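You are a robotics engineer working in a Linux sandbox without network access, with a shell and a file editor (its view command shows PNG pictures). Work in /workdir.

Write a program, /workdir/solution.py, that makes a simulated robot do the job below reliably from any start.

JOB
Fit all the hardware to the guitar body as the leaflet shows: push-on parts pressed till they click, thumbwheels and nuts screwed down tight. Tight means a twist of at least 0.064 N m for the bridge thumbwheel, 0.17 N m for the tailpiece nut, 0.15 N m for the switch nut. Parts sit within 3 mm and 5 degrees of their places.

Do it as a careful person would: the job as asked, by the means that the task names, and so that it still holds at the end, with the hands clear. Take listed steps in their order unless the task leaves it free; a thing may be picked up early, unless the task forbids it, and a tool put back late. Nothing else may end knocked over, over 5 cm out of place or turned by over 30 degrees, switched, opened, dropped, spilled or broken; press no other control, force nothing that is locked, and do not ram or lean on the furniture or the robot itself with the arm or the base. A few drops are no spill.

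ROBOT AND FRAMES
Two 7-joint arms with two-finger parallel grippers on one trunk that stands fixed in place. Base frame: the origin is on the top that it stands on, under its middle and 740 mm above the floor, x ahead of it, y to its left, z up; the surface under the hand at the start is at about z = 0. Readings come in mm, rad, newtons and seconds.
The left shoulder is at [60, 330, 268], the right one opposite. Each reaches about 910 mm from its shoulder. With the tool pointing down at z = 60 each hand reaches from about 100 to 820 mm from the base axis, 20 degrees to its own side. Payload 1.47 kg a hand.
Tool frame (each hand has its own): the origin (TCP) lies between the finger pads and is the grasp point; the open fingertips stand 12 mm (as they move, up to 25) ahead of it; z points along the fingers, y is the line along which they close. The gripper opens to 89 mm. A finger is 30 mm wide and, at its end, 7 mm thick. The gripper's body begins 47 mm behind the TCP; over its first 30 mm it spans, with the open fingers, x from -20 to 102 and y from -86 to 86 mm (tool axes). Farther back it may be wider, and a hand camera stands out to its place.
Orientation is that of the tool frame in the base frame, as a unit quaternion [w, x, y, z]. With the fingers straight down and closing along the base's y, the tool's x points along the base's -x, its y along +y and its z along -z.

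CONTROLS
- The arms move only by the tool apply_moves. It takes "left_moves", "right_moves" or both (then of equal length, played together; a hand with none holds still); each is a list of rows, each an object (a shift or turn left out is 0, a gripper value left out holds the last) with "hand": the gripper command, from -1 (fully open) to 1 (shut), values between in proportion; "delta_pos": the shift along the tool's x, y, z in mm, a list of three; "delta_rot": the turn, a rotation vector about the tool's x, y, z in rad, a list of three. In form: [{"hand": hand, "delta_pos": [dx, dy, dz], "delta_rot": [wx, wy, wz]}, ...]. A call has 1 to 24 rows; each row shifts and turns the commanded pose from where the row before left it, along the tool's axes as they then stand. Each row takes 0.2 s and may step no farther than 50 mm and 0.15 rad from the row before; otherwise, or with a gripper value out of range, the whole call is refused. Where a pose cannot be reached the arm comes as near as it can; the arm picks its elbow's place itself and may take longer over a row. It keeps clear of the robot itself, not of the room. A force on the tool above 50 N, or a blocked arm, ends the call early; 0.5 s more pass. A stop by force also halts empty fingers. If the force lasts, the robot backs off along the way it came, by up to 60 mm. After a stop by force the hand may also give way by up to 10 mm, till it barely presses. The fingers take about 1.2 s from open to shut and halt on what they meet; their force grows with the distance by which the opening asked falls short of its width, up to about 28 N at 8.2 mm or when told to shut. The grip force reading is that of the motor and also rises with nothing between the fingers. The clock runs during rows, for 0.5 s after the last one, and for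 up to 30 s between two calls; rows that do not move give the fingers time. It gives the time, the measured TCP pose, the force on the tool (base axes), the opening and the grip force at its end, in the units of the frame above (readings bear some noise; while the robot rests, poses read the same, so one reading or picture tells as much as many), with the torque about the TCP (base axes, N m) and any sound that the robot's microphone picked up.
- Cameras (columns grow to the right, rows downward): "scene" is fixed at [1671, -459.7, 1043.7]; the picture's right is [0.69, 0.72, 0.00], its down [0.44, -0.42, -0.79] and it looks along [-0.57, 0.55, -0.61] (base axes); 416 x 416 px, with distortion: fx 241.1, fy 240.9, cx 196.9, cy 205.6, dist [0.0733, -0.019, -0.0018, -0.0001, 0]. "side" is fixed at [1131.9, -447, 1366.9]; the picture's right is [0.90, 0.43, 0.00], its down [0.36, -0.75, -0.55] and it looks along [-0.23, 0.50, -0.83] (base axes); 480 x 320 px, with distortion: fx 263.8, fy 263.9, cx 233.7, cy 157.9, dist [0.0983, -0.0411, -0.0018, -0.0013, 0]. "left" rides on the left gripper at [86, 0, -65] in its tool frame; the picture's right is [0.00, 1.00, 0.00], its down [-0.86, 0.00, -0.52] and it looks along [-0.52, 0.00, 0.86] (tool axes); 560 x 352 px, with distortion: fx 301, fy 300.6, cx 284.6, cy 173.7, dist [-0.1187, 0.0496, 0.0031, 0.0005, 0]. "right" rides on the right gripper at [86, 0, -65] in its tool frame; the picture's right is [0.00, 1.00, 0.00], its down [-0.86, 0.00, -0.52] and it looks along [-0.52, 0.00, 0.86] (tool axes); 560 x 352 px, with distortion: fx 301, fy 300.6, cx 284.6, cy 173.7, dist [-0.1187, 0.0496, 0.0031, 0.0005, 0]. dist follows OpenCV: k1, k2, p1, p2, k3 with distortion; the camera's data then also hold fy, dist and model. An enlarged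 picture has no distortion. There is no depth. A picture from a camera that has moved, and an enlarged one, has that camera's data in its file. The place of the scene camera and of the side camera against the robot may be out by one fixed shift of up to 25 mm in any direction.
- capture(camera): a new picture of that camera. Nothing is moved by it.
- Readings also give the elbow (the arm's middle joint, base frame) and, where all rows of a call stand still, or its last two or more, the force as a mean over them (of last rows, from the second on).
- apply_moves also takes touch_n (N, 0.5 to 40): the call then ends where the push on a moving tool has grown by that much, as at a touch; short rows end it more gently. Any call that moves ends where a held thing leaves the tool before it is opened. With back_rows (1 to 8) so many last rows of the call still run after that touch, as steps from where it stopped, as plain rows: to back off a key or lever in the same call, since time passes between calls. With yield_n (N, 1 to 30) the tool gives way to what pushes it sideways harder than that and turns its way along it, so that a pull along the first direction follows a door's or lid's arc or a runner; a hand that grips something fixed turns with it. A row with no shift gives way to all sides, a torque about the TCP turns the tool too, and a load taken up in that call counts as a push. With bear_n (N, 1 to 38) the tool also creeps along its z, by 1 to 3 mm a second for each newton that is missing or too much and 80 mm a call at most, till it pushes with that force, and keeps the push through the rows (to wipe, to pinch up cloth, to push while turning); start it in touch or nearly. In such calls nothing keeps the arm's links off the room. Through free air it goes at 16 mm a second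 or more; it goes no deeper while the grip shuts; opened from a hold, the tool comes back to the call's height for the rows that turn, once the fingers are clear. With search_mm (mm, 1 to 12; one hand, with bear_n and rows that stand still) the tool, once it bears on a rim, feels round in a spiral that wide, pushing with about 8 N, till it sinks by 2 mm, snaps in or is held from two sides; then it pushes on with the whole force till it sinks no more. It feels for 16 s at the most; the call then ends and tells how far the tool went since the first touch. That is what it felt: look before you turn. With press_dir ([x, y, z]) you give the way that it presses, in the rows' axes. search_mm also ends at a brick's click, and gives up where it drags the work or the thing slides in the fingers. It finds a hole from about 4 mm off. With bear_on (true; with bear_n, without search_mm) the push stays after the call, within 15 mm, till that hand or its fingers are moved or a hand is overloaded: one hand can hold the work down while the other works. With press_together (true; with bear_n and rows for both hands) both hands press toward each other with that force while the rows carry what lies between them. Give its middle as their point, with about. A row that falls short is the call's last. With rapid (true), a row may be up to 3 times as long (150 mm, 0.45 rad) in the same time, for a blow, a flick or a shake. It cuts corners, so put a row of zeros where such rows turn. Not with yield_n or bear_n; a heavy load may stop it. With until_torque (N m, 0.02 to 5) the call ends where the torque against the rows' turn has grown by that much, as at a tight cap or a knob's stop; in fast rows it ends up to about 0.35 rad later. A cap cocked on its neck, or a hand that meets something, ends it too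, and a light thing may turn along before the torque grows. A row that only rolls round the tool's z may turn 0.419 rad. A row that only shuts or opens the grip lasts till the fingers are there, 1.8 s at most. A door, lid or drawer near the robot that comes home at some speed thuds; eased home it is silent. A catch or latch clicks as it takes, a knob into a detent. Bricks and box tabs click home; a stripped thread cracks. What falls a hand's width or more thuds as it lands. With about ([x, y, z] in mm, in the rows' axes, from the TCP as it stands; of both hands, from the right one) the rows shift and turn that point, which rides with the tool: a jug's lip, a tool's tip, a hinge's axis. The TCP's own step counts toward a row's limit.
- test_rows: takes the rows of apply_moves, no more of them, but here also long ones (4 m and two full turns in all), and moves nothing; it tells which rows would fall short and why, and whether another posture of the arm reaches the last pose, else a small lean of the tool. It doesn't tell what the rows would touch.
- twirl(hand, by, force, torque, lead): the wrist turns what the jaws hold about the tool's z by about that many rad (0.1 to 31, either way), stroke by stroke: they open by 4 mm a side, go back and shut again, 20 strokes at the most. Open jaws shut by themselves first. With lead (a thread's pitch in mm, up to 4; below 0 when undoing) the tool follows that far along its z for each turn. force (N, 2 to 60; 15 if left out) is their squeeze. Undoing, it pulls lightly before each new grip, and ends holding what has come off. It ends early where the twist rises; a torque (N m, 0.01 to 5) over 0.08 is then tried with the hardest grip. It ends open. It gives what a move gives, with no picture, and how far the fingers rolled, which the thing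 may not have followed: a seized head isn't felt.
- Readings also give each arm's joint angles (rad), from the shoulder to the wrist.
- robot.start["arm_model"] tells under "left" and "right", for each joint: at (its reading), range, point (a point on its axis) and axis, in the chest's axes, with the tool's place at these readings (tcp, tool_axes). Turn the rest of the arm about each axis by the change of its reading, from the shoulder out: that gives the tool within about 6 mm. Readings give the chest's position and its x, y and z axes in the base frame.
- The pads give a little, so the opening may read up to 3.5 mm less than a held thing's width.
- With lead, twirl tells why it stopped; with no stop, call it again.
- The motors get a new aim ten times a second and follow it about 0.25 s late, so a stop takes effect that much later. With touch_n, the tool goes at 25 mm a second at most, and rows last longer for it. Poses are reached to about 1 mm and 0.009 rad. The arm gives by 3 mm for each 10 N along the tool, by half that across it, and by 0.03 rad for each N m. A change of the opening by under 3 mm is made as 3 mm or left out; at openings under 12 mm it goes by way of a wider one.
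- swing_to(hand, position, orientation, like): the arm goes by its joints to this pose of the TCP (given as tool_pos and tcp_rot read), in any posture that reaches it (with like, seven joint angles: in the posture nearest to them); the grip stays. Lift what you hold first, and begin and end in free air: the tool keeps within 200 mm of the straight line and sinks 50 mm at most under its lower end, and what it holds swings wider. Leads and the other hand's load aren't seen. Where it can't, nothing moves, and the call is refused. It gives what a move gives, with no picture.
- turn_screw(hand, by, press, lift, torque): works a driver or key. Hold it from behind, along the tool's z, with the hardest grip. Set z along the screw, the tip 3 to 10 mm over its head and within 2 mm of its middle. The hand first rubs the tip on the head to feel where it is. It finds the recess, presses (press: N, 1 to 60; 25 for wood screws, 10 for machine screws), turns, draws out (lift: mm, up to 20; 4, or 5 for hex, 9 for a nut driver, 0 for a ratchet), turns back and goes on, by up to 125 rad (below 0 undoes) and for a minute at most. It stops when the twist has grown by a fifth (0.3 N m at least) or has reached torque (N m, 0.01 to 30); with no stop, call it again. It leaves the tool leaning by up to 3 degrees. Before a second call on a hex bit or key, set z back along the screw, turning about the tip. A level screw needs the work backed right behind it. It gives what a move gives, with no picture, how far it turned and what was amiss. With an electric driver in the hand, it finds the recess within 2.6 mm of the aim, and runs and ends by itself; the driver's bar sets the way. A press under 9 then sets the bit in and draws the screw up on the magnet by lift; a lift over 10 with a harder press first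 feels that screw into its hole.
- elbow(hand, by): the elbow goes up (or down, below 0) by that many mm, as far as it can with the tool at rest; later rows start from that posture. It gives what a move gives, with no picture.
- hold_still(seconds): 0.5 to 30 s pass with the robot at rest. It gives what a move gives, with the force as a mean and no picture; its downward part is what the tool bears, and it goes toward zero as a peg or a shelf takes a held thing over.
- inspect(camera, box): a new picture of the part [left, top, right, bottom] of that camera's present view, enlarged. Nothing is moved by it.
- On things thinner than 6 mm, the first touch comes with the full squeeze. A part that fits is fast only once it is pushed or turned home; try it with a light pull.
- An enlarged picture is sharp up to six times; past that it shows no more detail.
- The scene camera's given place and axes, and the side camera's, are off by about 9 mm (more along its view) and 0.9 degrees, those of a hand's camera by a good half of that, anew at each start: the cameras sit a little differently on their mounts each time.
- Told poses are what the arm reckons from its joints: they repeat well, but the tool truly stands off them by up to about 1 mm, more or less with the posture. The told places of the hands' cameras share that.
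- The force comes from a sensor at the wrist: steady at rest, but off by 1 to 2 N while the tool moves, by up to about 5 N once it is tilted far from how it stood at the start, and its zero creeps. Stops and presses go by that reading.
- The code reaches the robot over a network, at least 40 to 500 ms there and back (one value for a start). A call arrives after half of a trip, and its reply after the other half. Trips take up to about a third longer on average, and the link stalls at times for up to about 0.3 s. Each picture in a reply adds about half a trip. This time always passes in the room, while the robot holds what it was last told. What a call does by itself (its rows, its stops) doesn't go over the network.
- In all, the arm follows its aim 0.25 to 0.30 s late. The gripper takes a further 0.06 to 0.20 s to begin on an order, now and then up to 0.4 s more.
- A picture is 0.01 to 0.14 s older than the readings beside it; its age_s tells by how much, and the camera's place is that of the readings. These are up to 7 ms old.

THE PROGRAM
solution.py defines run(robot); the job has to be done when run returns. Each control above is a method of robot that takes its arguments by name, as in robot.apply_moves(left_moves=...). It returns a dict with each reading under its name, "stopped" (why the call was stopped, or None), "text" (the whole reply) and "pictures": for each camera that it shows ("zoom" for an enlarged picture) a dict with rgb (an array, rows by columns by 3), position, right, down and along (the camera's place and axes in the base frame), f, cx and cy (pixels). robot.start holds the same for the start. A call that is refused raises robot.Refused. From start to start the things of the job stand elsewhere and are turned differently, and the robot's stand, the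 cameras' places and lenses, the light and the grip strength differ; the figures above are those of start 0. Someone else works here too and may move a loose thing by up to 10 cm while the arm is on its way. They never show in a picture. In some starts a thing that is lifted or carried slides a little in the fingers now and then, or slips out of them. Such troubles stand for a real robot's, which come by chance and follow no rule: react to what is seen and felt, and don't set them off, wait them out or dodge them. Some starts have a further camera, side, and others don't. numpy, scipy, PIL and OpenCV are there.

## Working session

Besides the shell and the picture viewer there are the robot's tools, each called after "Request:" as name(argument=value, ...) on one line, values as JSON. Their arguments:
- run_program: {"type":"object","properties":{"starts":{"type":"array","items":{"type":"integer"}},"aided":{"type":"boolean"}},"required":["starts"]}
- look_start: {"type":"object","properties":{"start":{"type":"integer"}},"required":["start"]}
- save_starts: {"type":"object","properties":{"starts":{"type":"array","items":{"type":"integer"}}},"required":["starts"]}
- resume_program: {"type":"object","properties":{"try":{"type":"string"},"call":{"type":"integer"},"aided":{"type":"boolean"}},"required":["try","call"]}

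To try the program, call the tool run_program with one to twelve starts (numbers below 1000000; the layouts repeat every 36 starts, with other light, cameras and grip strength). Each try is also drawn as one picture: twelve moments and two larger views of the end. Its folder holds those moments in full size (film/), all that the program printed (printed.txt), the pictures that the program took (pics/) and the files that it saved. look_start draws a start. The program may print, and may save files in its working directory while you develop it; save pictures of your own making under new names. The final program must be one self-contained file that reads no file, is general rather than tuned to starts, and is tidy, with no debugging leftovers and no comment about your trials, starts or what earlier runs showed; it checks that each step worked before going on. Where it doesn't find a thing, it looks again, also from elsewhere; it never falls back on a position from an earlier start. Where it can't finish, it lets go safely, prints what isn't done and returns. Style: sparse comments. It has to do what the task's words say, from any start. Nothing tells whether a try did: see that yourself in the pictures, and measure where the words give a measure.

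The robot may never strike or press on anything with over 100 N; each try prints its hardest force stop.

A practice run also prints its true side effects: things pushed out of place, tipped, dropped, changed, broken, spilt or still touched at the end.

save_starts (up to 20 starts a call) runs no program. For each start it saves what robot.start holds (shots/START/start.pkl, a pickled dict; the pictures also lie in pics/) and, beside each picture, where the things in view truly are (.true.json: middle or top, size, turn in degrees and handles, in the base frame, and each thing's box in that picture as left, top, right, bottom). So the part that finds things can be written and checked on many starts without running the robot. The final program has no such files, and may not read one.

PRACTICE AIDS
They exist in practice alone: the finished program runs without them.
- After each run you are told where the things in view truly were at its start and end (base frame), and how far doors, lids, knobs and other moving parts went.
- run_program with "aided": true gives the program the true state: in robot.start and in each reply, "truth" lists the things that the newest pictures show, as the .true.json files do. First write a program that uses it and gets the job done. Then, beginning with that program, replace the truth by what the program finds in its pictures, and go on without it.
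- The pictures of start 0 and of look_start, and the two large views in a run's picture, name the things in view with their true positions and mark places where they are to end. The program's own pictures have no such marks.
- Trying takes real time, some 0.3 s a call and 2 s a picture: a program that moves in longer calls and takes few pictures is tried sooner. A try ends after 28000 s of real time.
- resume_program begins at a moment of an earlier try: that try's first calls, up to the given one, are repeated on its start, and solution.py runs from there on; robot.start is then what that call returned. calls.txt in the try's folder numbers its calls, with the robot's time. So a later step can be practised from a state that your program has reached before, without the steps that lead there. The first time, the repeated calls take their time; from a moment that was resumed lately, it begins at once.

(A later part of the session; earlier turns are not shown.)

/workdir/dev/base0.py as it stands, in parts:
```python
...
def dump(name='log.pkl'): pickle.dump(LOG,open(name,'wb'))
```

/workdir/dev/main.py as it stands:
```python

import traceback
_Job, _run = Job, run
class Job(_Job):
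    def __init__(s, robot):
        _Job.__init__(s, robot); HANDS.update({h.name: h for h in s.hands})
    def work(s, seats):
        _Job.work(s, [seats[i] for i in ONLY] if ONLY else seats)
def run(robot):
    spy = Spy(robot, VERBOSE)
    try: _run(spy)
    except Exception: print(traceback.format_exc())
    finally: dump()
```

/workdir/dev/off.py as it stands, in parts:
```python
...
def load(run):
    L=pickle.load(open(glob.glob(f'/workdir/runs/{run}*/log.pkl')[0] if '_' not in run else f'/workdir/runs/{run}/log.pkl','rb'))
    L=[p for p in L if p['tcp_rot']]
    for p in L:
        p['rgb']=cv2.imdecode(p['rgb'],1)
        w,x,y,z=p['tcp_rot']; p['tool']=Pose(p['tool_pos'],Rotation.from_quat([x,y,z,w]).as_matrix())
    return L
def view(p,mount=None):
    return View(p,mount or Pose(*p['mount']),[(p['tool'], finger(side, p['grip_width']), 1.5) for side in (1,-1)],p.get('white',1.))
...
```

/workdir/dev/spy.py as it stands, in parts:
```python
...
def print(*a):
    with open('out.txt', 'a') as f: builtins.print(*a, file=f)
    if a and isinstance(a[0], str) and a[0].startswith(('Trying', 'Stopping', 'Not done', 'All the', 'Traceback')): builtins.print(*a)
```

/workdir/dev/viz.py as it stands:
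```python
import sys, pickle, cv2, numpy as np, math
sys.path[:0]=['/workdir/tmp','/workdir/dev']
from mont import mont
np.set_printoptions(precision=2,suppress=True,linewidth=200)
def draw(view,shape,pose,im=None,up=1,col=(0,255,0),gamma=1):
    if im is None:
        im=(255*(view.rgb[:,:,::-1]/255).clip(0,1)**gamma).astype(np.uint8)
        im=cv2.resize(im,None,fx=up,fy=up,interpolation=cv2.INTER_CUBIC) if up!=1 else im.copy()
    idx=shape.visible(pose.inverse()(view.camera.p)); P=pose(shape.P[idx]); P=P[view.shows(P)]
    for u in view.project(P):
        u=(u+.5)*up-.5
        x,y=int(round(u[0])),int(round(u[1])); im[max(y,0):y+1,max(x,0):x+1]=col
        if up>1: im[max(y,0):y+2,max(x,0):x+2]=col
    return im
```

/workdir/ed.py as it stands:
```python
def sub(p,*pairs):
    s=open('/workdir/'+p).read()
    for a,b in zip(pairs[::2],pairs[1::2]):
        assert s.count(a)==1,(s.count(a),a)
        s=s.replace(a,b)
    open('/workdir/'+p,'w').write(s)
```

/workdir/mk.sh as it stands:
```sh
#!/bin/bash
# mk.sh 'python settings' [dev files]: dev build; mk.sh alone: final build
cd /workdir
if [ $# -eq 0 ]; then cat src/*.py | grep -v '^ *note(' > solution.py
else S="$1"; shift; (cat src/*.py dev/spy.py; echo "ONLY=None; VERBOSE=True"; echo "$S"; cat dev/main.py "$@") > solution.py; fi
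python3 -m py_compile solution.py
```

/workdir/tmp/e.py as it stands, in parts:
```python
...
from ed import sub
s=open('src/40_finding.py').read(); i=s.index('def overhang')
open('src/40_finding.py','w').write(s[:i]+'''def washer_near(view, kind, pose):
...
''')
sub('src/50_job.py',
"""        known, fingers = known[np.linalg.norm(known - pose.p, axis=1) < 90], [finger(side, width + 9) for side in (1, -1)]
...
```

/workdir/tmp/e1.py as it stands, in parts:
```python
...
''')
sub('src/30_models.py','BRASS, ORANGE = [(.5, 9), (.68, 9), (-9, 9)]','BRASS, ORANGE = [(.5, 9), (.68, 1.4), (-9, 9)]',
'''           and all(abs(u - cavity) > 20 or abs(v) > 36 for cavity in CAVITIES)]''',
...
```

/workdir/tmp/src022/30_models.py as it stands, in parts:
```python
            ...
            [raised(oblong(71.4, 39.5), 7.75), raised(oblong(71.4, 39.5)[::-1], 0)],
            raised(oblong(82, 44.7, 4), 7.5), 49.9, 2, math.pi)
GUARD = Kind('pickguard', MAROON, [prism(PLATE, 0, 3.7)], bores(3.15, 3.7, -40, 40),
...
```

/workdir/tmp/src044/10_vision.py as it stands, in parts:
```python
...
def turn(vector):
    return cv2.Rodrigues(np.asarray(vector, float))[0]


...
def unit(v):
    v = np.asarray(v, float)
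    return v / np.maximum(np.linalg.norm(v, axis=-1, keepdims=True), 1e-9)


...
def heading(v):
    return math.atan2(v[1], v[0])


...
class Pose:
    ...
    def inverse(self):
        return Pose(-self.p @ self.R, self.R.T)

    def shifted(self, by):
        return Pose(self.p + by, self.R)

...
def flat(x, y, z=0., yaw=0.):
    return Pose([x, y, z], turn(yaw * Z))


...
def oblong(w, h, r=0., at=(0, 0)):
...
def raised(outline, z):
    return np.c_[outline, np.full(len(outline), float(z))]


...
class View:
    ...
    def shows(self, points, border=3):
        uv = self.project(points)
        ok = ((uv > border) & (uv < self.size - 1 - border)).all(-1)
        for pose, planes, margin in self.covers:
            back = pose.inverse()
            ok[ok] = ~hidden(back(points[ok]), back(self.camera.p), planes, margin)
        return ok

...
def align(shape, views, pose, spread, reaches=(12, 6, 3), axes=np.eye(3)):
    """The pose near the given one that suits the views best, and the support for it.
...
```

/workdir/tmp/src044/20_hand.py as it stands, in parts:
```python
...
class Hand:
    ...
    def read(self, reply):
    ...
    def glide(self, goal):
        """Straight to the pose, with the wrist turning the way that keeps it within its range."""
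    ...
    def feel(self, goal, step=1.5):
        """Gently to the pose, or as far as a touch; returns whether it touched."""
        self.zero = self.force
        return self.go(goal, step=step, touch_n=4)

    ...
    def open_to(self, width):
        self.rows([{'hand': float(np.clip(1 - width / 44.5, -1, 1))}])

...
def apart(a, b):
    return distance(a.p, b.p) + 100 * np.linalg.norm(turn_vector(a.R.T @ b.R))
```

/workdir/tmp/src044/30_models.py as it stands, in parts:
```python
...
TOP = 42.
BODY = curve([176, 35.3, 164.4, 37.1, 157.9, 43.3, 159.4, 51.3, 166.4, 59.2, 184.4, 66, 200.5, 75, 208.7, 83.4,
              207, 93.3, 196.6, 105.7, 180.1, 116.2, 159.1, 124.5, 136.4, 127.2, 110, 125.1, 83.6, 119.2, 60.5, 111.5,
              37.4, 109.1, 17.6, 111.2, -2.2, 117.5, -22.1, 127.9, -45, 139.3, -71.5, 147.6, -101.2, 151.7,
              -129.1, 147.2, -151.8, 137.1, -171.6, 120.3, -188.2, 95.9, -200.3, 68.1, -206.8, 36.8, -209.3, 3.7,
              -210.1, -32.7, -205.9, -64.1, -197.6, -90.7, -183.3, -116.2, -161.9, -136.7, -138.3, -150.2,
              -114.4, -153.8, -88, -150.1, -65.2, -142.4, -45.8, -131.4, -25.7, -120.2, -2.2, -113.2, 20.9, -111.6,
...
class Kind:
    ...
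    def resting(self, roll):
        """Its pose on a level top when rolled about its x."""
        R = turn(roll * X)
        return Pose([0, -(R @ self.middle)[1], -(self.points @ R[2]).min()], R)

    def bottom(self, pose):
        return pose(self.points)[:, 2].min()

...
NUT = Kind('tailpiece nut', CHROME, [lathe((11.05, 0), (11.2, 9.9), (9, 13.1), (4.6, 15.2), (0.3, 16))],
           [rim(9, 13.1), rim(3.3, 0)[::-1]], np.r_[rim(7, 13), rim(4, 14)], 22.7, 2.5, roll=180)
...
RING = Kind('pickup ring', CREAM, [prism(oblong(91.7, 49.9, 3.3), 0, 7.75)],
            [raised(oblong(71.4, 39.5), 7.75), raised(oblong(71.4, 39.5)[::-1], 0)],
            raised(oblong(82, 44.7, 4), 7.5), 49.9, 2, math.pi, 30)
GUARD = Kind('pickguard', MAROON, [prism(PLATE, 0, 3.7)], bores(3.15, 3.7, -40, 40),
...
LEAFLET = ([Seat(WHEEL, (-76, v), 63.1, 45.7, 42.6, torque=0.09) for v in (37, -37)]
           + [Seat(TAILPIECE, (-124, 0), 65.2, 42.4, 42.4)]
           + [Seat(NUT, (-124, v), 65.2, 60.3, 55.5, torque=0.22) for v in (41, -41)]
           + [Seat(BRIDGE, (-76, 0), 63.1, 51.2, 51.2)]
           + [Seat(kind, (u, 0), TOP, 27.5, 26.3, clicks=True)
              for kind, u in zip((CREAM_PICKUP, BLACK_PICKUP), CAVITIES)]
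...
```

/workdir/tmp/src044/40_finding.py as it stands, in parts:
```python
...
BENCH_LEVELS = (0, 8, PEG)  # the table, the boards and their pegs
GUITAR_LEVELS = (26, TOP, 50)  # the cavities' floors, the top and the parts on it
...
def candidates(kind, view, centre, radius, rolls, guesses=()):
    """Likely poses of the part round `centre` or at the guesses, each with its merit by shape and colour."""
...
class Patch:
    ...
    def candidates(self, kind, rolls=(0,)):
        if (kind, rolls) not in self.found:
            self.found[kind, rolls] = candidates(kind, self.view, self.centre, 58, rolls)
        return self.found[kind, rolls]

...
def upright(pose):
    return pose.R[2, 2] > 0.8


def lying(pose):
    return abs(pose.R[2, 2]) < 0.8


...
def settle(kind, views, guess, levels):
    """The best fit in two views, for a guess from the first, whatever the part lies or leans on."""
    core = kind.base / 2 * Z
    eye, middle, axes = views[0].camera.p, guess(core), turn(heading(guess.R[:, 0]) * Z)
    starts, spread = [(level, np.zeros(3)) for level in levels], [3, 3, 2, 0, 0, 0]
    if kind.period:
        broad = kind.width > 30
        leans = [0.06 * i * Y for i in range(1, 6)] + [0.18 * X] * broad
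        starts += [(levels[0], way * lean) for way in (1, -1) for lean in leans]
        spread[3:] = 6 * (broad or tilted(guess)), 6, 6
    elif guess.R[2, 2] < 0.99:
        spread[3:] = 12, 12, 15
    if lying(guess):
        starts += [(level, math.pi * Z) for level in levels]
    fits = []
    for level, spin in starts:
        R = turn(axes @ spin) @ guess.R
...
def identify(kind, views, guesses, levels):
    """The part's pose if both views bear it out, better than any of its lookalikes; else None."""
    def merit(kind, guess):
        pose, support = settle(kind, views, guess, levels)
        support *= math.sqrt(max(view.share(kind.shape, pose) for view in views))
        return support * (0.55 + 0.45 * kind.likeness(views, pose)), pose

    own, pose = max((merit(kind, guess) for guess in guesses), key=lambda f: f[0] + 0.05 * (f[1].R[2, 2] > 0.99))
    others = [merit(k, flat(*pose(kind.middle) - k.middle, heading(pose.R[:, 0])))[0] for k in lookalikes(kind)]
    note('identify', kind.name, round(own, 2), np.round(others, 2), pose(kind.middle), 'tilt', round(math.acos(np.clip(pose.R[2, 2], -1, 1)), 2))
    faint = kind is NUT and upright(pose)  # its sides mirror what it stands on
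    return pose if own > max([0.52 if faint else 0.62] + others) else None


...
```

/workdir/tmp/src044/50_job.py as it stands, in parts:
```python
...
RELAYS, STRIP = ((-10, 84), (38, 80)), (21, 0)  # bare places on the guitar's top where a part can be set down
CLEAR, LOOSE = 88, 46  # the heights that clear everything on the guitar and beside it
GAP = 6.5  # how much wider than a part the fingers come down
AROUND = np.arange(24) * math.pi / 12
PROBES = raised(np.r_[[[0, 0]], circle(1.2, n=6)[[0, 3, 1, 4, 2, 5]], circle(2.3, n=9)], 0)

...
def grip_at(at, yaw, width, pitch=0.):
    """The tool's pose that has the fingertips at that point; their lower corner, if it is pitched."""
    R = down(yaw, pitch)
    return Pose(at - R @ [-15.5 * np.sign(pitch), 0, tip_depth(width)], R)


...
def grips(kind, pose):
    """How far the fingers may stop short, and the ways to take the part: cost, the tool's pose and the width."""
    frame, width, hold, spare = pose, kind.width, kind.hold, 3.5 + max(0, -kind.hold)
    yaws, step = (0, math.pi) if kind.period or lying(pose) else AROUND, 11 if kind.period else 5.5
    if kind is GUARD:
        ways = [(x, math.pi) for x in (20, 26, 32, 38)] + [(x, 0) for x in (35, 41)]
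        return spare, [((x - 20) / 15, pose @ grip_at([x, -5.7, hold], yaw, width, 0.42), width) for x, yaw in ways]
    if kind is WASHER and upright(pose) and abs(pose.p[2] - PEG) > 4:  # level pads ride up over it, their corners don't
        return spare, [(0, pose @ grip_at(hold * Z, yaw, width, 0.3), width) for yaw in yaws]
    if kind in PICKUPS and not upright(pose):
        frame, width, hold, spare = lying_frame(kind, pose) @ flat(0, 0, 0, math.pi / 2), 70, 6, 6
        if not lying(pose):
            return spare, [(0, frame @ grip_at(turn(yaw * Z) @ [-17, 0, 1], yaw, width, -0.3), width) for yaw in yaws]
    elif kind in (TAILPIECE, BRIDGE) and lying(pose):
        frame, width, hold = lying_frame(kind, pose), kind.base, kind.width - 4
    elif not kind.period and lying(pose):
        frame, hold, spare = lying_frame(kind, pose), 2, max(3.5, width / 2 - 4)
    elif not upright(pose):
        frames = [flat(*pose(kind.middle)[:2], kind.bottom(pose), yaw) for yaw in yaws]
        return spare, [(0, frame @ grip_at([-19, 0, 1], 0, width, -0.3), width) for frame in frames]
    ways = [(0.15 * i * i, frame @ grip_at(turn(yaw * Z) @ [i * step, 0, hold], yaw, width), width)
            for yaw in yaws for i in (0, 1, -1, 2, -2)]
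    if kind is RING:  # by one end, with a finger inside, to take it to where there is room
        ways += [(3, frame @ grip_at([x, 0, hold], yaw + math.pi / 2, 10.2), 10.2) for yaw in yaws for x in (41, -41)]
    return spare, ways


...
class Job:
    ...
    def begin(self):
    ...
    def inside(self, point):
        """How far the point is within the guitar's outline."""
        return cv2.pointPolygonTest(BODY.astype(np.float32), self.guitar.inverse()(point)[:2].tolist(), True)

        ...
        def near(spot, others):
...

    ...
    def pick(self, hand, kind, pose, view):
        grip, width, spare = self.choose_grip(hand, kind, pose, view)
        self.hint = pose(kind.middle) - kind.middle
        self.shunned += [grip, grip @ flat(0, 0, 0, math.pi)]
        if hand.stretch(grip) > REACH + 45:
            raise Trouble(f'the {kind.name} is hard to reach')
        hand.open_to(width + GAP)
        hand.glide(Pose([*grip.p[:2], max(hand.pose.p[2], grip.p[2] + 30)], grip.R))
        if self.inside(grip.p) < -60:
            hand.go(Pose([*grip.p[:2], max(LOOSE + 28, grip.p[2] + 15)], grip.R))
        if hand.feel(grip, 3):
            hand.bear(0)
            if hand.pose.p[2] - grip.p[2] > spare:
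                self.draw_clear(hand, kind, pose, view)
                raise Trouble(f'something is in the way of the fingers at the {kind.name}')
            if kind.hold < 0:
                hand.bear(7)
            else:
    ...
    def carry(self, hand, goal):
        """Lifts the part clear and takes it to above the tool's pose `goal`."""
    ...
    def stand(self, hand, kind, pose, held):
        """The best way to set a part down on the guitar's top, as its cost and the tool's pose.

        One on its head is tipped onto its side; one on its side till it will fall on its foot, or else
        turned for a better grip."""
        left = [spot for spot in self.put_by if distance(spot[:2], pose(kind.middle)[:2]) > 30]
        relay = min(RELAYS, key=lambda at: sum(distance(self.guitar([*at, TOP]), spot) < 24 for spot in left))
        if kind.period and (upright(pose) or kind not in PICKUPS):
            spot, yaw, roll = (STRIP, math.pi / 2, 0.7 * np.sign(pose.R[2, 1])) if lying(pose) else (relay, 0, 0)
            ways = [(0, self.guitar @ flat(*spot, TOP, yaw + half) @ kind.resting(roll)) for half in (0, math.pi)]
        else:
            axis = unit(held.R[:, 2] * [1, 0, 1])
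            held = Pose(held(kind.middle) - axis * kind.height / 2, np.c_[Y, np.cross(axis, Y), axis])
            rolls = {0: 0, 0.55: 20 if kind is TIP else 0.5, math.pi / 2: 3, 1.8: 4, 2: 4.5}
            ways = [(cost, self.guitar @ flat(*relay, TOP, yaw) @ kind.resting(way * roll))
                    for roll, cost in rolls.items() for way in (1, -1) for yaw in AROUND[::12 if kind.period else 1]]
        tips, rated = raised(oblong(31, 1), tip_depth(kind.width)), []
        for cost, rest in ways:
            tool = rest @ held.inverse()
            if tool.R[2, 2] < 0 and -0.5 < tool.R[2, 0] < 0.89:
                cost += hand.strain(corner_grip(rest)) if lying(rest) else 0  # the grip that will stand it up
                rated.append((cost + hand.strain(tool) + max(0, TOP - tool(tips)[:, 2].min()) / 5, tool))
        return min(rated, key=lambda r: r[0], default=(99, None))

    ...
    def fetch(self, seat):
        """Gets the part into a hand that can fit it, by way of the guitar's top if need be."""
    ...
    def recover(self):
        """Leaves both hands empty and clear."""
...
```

View /workdir/tmp/a.png

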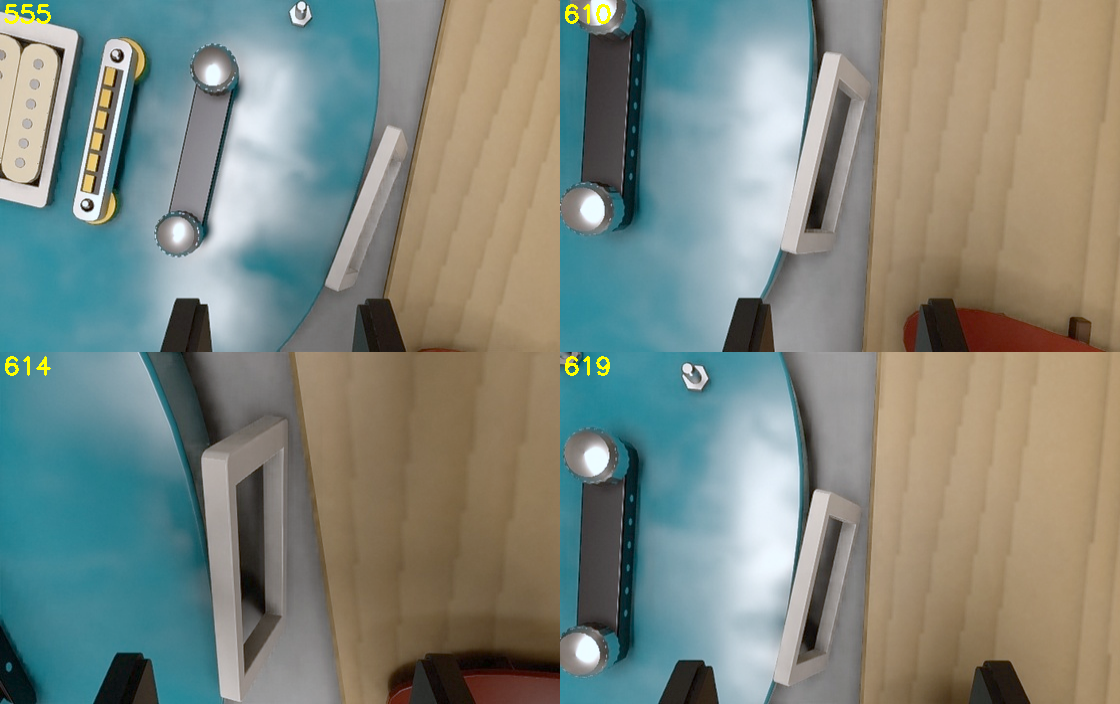

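```bash
cd /workdir; python3 - <<'E'
from ed import sub
sub('src/30_models.py', "raised(oblong(82, 44.7, 4), 7.5), 49.9, 2, math.pi, 30)", "raised(oblong(82, 44.7, 4), 7.5), 49.9, 2, math.pi)")
sub('src/50_job.py', '''    if kind in PICKUPS and not upright(pose):
        frame, width, hold, spare = lying_frame''', '''    if kind is RING and lying(pose):  # it leans on something: by one end, with a finger's corner inside
        side, pitches = np.sign(pose.R[2, 1]), np.subtract((0.6, 0.85, 1.1), math.acos(pose.R[2, 2])).clip(-1, -0.05)
        return spare, [(-pitch, pose @ grip_at([x, side * (15 + 5 * pitch), 1], -side * math.pi / 2, END, pitch), END)
                       for pitch in pitches for x in (41, -41)]
    if kind in PICKUPS and not upright(pose):
        frame, width, hold, spare = lying_frame''',
"grip_at([x, 0, hold], yaw + math.pi / 2, 10.2), 10.2) for", "grip_at([x, 0, hold], yaw + math.pi / 2, END), END) for",
"GAP = 6.5  # how much wider than a part the fingers come down\n", "GAP = 6.5  # how much wider than a part the fingers come down\nEND = 10.2  # the width of a ring's end wall\n",
'''        hand.glide(Pose([*grip.p[:2], max(hand.pose.p[2], grip.p[2] + 30)], grip.R))
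        if self.inside(grip.p) < -60:
''', '''        near = grip.shifted(-20 * grip.R[:, 2] * (kind is RING and lying(pose)))
        hand.glide(Pose([*near.p[:2], max(hand.pose.p[2], near.p[2] + 30)], grip.R))
        if apart(near, grip) > 1:
            hand.feel(near, 3)
        elif self.inside(grip.p) < -60:
''',
'''            spot, yaw, roll = (STRIP, math.pi / 2, 0.7 * np.sign(pose.R[2, 1])) if lying(pose) else (relay, 0, 0)
''', '''            topple = lying(pose) and kind is not RING
            spot, yaw, roll = (STRIP, math.pi / 2, 0.7 * np.sign(pose.R[2, 1])) if topple else (relay, 0, 0)
''')
sub('src/40_finding.py', '''    faint = kind is NUT and upright(pose)''', '''    if kind is RING and pose.R[2, 2] < 0:  # its faces look alike
        pose = pose @ Pose(kind.height * Z, turn(math.pi * X))
    faint = kind is NUT and upright(pose)''')
E
cat > tmp/t306.py <<'E'
exec(open('/workdir/dev/off.py').read())
np.set_printoptions(precision=2, suppress=True)
def note(*a): print(*a)
L={p['n']:p for p in load('044_start306')}
for n,c in ((555,[516,-236,42]),(610,[501,-296,8]),(619,[538,-297,8])):
    t=time.time(); r=candidates(RING,view(L[n]),np.array(c,float),25,RING.rolls)
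    print(n,round(time.time()-t,1),[(round(m,2),p(RING.middle).round(),round(math.degrees(math.acos(p.R[2,2])))) for m,p in r[:5]])
r=candidates(RING,view(L[610]),np.array([501,-296,8.]),25,RING.rolls)
g=[p for m,p in r if m>r[0][0]-.25][:6]
p=identify(RING,[view(L[610]),view(L[614])],g,BENCH_LEVELS+GUITAR_LEVELS); print(p.p if p else None, RING.bottom(p))
for n in (557,558,560,561,590,591,593,594):
    for c in ([465,-255,8],[545,-255,8],[545,-360,8],[465,-255,42],[545,-255,42]):
        v=view(L[n])
        if not v.shows(np.array([c],float))[0]: continue
        r=candidates(RING,v,np.array(c,float),58,(0,90))
        if r and r[0][0]>.3: print(n,c,[(round(m,2),p(RING.middle).round(),round(math.degrees(math.acos(p.R[2,2])))) for m,p in r[:2]])
E
OMP_NUM_THREADS=1 python3 tmp/t306.py 2>&1 | sed 's/np.float64//g; s/array//g'
```

```text
555 0.2 [((0.31), ([ 541., -237.,   68.]), 90), ((0.31), ([ 541., -237.,   68.]), 90), ((0.27), ([ 531., -218.,   56.]), 32), ((0.25), ([ 532., -218.,   63.]), 57), ((0.25), ([ 527., -212.,   56.]), 26)]
610 0.2 [((0.62), ([ 513., -280.,   20.]), 89), ((0.6), ([ 513., -280.,   20.]), 91), ((0.33), ([ 497., -273.,   39.]), 89), ((0.31), ([ 511., -299.,   28.]), 31), ((0.28), ([ 527., -291.,   44.]), 89)]
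619 0.2 [((0.65), ([ 513., -280.,   20.]), 90), ((0.61), ([ 513., -280.,   20.]), 90), ((0.33), ([ 514., -279.,   35.]), 60), ((0.32), ([ 527., -274.,   23.]), 90), ((0.31), ([ 527., -273.,   21.]), 90)]
identify pickup ring 0.64 [] [ 512.07 -278.54   21.33] tilt 1.63
[ 511.48 -282.36   21.11] -4.160865643731999
557 [545, -360, 8] [((0.72), ([ 549., -314.,   38.]), 83), ((0.32), ([ 513., -317.,   38.]), 88)]
558 [545, -360, 8] [((0.34), ([ 563., -312.,   21.]), 95), ((0.34), ([ 512., -304.,   31.]), 87)]
558 [545, -255, 42] [((0.3), ([ 515., -313.,   66.]), 86), ((0.17), ([ 524., -314.,   69.]), 87)]
561 [465, -255, 8] [((0.59), ([ 512., -286.,   31.]), 98), ((0.24), ([ 436., -260.,   42.]), 88)]
561 [465, -255, 42] [((0.56), ([ 508., -291.,   56.]), 96), ((0.3), ([ 508., -291.,   57.]), 84)]
591 [465, -255, 8] [((0.59), ([ 512., -286.,   31.]), 98), ((0.23), ([ 436., -260.,   42.]), 89)]
591 [465, -255, 42] [((0.53), ([ 508., -291.,   55.]), 96), ((0.21), ([ 506., -296.,   62.]), 93)]
593 [545, -360, 8] [((0.49), ([ 517., -313.,   31.]), 97), ((0.43), ([ 516., -313.,   32.]), 83)]
594 [545, -255, 8] [((0.36), ([ 515., -272.,   33.]), 88), ((0.28), ([ 513., -309.,   34.]), 85)]
594 [545, -360, 8] [((0.36), ([ 513., -309.,   33.]), 88), ((0.31), ([ 502., -308.,   33.]), 85)]
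594 [545, -255, 42] [((0.32), ([ 517., -313.,   65.]), 86), ((0.19), ([ 517., -313.,   65.]), 94)]
```

```bash
cd /workdir; cat > tmp/t306.py <<'E'
exec(open('/workdir/dev/off.py').read())
np.set_printoptions(precision=2, suppress=True)
def note(*a): print(*a)
L={p['n']:p for p in load('044_start306')}
sh=lambda r,k=5:[(round(m,2),p(RING.middle).round(),round(math.degrees(math.acos(p.R[2,2])))) for m,p in r[:k]]
rolls=range(0,91,15)
for n,c in ((555,[516,-236,42]),(610,[501,-296,8]),(610,[512,-289,0]),(619,[538,-297,8])):
    t=time.time(); r=candidates(RING,view(L[n]),np.array(c,float),25,rolls)
    print(n,round(time.time()-t,1),sh(r))
V=[view(L[610]),view(L[614])]
for roll in (60,65,70,75,80,85,90):
    g=flat(512,-289,0,math.radians(-9))@RING.resting(math.radians(roll))
    p,s=align(RING.shape,V,g,[3,3,2,6,6,6],axes=turn(math.radians(-9)*Z))
    q,s2=settle(RING,V,g,BENCH_LEVELS)
    print(roll,sh([(s,p),(s2,q)]),round(RING.bottom(p),1))
for n in (557,558,561,593,594):
    for c in ([465,-255,8],[545,-255,8],[545,-360,8]):
        v=view(L[n])
        if not v.shows(np.array([c],float))[0]: continue
        r=candidates(RING,v,np.array(c,float),58,(0,75))
        if r and r[0][0]>.3: print(n,c,sh(r,2))
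E
OMP_NUM_THREADS=1 python3 tmp/t306.py 2>&1 | sed 's/np.float64//g; s/array//g'
```

```text
555 0.4 [((0.32), ([ 504., -242.,   66.]), 76), ((0.31), ([ 541., -237.,   68.]), 90), ((0.31), ([ 541., -237.,   68.]), 90), ((0.29), ([ 493., -244.,   58.]), 76), ((0.28), ([ 529., -218.,   57.]), 10)]
610 0.4 [((0.62), ([ 513., -280.,   20.]), 89), ((0.6), ([ 513., -280.,   20.]), 91), ((0.37), ([ 511., -296.,   28.]), 47), ((0.37), ([ 511., -289.,   17.]), 22), ((0.36), ([ 513., -285.,   31.]), 81)]
610 0.4 [((0.62), ([ 514., -280.,   18.]), 90), ((0.49), ([ 515., -272.,   30.]), 94), ((0.46), ([ 512., -288.,   26.]), 72), ((0.43), ([ 516., -271.,   32.]), 85), ((0.37), ([ 511., -296.,   28.]), 47)]
619 0.3 [((0.65), ([ 513., -280.,   20.]), 90), ((0.61), ([ 513., -280.,   20.]), 90), ((0.36), ([ 513., -283.,   38.]), 75), ((0.33), ([ 523., -284.,   34.]), 74), ((0.33), ([ 514., -279.,   35.]), 60)]
60 [(0.81, ([ 512., -289.,   25.]), 70), (0.81, ([ 512., -289.,   25.]), 70)] -0.0
65 [(0.8, ([ 512., -288.,   25.]), 71), (0.8, ([ 512., -288.,   25.]), 71)] 0.3
70 [(0.8, ([ 512., -288.,   25.]), 71), (0.8, ([ 512., -289.,   25.]), 70)] 0.3
75 [(0.79, ([ 512., -288.,   25.]), 71), (0.8, ([ 512., -288.,   25.]), 71)] 0.3
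80 [(0.79, ([ 512., -288.,   25.]), 71), (0.8, ([ 512., -288.,   26.]), 71)] 0.4
85 [(0.43, ([ 512., -289.,   19.]), 92), (0.8, ([ 512., -288.,   25.]), 71)] -11.5
90 [(0.42, ([ 511., -289.,   20.]), 92), (0.8, ([ 512., -288.,   25.]), 71)] -7.3
557 [545, -360, 8] [((0.41), ([ 512., -307.,   29.]), 70), ((0.2), ([ 513., -305.,   32.]), 74)]
558 [545, -255, 8] [((0.55), ([ 509., -277.,   29.]), 80), ((0.44), ([ 593., -265.,   32.]), 77)]
561 [465, -255, 8] [((0.48), ([ 446., -254.,   33.]), 74), ((0.43), ([ 516., -279.,   32.]), 80)]
593 [545, -360, 8] [((0.42), ([ 512., -307.,   32.]), 70), ((0.33), ([ 520., -313.,   32.]), 78)]
594 [545, -255, 8] [((0.4), ([ 594., -265.,   30.]), 77), ((0.15), ([ 527., -194.,   33.]), 71)]
594 [545, -360, 8] [((0.35), ([ 512., -308.,   33.]), 70), ((0.16), ([ 521., -311.,   28.]), 76)]
```

```bash
cd /workdir; python3 - <<'E'
from ed import sub
sub('src/40_finding.py', '''    core = kind.base / 2 * Z
    eye,''', '''    steep = kind is RING and lying(guess)  # from above, little but its upper edge shows
    core = kind.base / 2 * Z + steep * np.sign(guess.R[2, 1]) * kind.width / 2 * Y
    eye,''',
"+ [0.18 * X] * broad\n", "+ [0.18 * X] * broad + [0.35 * X, 0.55 * X] * steep\n")
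sub('src/40_finding.py', "steep = kind is RING and lying(guess)", "steep = kind is RING and bool(lying(guess))")
E
cat > tmp/t306.py <<'E'
exec(open('/workdir/dev/off.py').read())
np.set_printoptions(precision=2, suppress=True)
def note(*a): print(*a)
L={p['n']:p for p in load('044_start306')}
sh=lambda r,k=5:[(round(m,2),p(RING.middle).round(),round(math.degrees(math.acos(p.R[2,2])))) for m,p in r[:k]]
for n,c in ((610,[501,-296,8]),(610,[512,-289,0]),(619,[538,-297,8]),(610,[520,-270,42])):
    r=candidates(RING,view(L[n]),np.array(c,float),25,RING.rolls)
    g=[p for m,p in r if m>max(.3,r[0][0]-.25)][:6]; print(sh(r,3))
    t=time.time(); p=identify(RING,[view(L[n]),view(L[614])],g,BENCH_LEVELS+GUITAR_LEVELS); print(round(time.time()-t,1), RING.bottom(p) if p else None)
for c,g,w in grips(RING,p)[1]: print(round(c,2), g.p, g.R[:,2], g.R[:,0])
E
OMP_NUM_THREADS=1 python3 tmp/t306.py 2>&1 | sed 's/np.float64//g; s/array//g'; cat dev/done.py; cat dev/drop.py
```

```text
[((0.62), ([ 513., -280.,   20.]), 89), ((0.6), ([ 513., -280.,   20.]), 91), ((0.33), ([ 497., -273.,   39.]), 89)]
identify pickup ring 0.8 [] [ 511.96 -288.44   25.4 ] tilt 1.9
1.3 0.3439612451134302
[((0.62), ([ 514., -280.,   18.]), 90), ((0.49), ([ 515., -272.,   30.]), 94), ((0.43), ([ 516., -271.,   32.]), 85)]
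identify pickup ring 0.8 [] [ 511.96 -288.45   25.39] tilt 1.9
1.9 0.3357528229990052
[((0.65), ([ 513., -280.,   20.]), 90), ((0.61), ([ 513., -280.,   20.]), 90), ((0.33), ([ 514., -279.,   35.]), 60)]
identify pickup ring 0.8 [] [ 511.79 -288.38   25.1 ] tilt 1.9
1.1 -0.1522224390939968
[((0.3), ([ 539., -279.,   68.]), 91), ((0.27), ([ 517., -278.,   68.]), 61), ((0.27), ([ 515., -267.,   59.]), 27)]
identify pickup ring 0.29 [] [ 551.58 -275.24   24.31] tilt 1.6
0.6 None
Traceback (most recent call last):
  File "/workdir/tmp/t306.py", line 10, in <module>
    for c,g,w in grips(RING,p)[1]: print(round(c,2), g.p, g.R[:,2], g.R[:,0])
                 ~~~~~^^^^^^^^
  File "/workdir/src/50_job.py", line 44, in grips
    if kind is RING and lying(pose):  # it leans on something: by one end, with a finger's corner inside
                        ~~~~~^^^^^^
  File "/workdir/src/40_finding.py", line 187, in lying
    return abs(pose.R[2, 2]) < 0.8
               ^^^^^^
AttributeError: 'NoneType' object has no attribute 'R'

_Job3 = Job
class Job(_Job3):
    def __init__(s, robot):
        _Job3.__init__(s, robot); s.fitted = list(LEAFLET[:DONE])

import itertools, random
FUSE = [None]
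_rows = Hand.rows
def _drop_rows(s, rows, **o):
    if s.load and FUSE[0] is not None and not o and all('delta_rot' in r for r in rows):
        k = FUSE[0]
        if k < len(rows):
            rows = [dict(r) for r in rows[:k + 3]]
            rows[k]['hand'] = float(np.clip(1 - (s.width + 12) / 44.5, -1, 1))
            FUSE[0] = None
            _rows(s, rows); s.shut()
            note('DROPPED', s.load.name, s.pose.p)
            return 'forced drop'
        FUSE[0] = k - len(rows)
    return _rows(s, rows, **o)
Hand.rows = _drop_rows
_Job4 = Job
class Job(_Job4):
    armed = False
    def carry(s, hand, goal):
        if s.armed:
            s.armed = False
            n = 3 + math.ceil(distance(hand.pose.p[:2], goal.p[:2]) / 39)
            FUSE[0] = s.rng.randrange(max(1, int(n * LATE)), n - 1) if n > 4 else 1
        try: _Job4.carry(s, hand, goal)
        finally: FUSE[0] = None
    def leads(s, kind):
        return itertools.islice(_Job4.leads(s, kind), 13)
    def work(s, seats):
        s.rng = random.Random(int(s.robot.start['pictures']['scene']['rgb'].sum()))
        s.begin(); out = []
        for seat in [seats[i] for i in ONLY] if ONLY else seats:
            note('==', seat.kind.name, seat.pose.p)
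            s.armed, n0, res = True, s.robot.n, 'FAIL'
            for attempt in range(7):
                try:
                    s.fit_part(seat); res = 'ok'; break
                except Trouble as t:
                    note('trouble', t); s.recover()
                except Lost as t:
                    note('lost', t); res = 'LOST'; s.recover(); break
            s.hint = None
            note('RESULT', seat.kind.name, res, attempt, n0, s.robot.n - n0); dump()
            if res != 'ok': out.append(f'{seat.kind.name} {res} #{n0}')
        builtins.print(out, s.unsure)
        s.fitted, s.unsure = list(LEAFLET), []
_run5 = run
def run(robot):
    _run5(robot)
    raise SystemError('drop harness: not a solution')
```

```bash
cd /workdir; cat > dev/lean.py <<'E'

import itertools, random
_Job4 = Job
class Job(_Job4):
    def drop(s, hand, seat):
        r, kind = s.rng, hand.load
        i = r.choice([i for i, (u, v) in enumerate(BODY) if u < -190 and -50 < v < 85])
        t = unit(np.r_[BODY[i + 1] - BODY[i - 1], 0]); out = np.cross(t, Z)
        if out[0] > 0: out = -out
        off = r.uniform(3, 20)
        at = s.guitar(np.r_[BODY[i], 0] + off * out)
        yaw = heading(s.guitar.R @ t) + r.uniform(-1, 1) * (0.35 if r.random() < 0.75 else 1.5)
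        def tool(y):
            p = flat(*at[:2], 0, y) @ Pose(-np.r_[(kind.points.max(0) + kind.points.min(0))[:2] / 2, 0])
            return p @ hand.held.inverse()
        s.carry(hand, min((tool(yaw + h) for h in (0, math.pi)), key=hand.strain))
        s.hint = np.r_[at[:2] + [0, 45], TOP]
        hand.open_to(hand.width + 14); hand.load = None
        note('DROPPED', kind.name, at, round(off, 1))
        s.recover()
    def leads(s, kind):
        return itertools.islice(_Job4.leads(s, kind), 13)
    def one(s, seat):
        n0, res, hand = s.robot.n, 'FAIL', None
        for attempt in range(6):
            try:
                hand = s.fetch(seat); res = 'ok'; break
            except Trouble as t:
                note('trouble', t); s.recover()
            except Lost as t:
                note('lost', t); res = 'LOST'; s.recover(); break
        note('RESULT', seat.kind.name, res, attempt, n0, s.robot.n - n0); dump()
        s.out.append(f'{seat.kind.name[:8]} {res} {attempt} #{n0}')
        s.shunned, s.doubted = [], []
        return hand
    def work(s, seats):
        s.rng = r = random.Random(int(s.robot.start['pictures']['scene']['rgb'].sum()))
        s.begin(); s.out = []
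        seat = seats[8] if r.random() < SHARE else seats[10]
        for cycle in range(7):
            hand = s.one(seat)
            if not hand or cycle == 6 or s.robot.n > 380: break
            try: s.drop(hand, seat)
            except Trouble as t: note('trouble', t); s.recover()
        builtins.print(s.out)
        s.fitted, s.unsure = list(LEAFLET), []
_run5 = run
def run(robot):
    _run5(robot)
    raise SystemError('harness: not a solution')
E
./mk.sh 'SHARE=0.6' dev/lean.py
```

```text
(no output)
```

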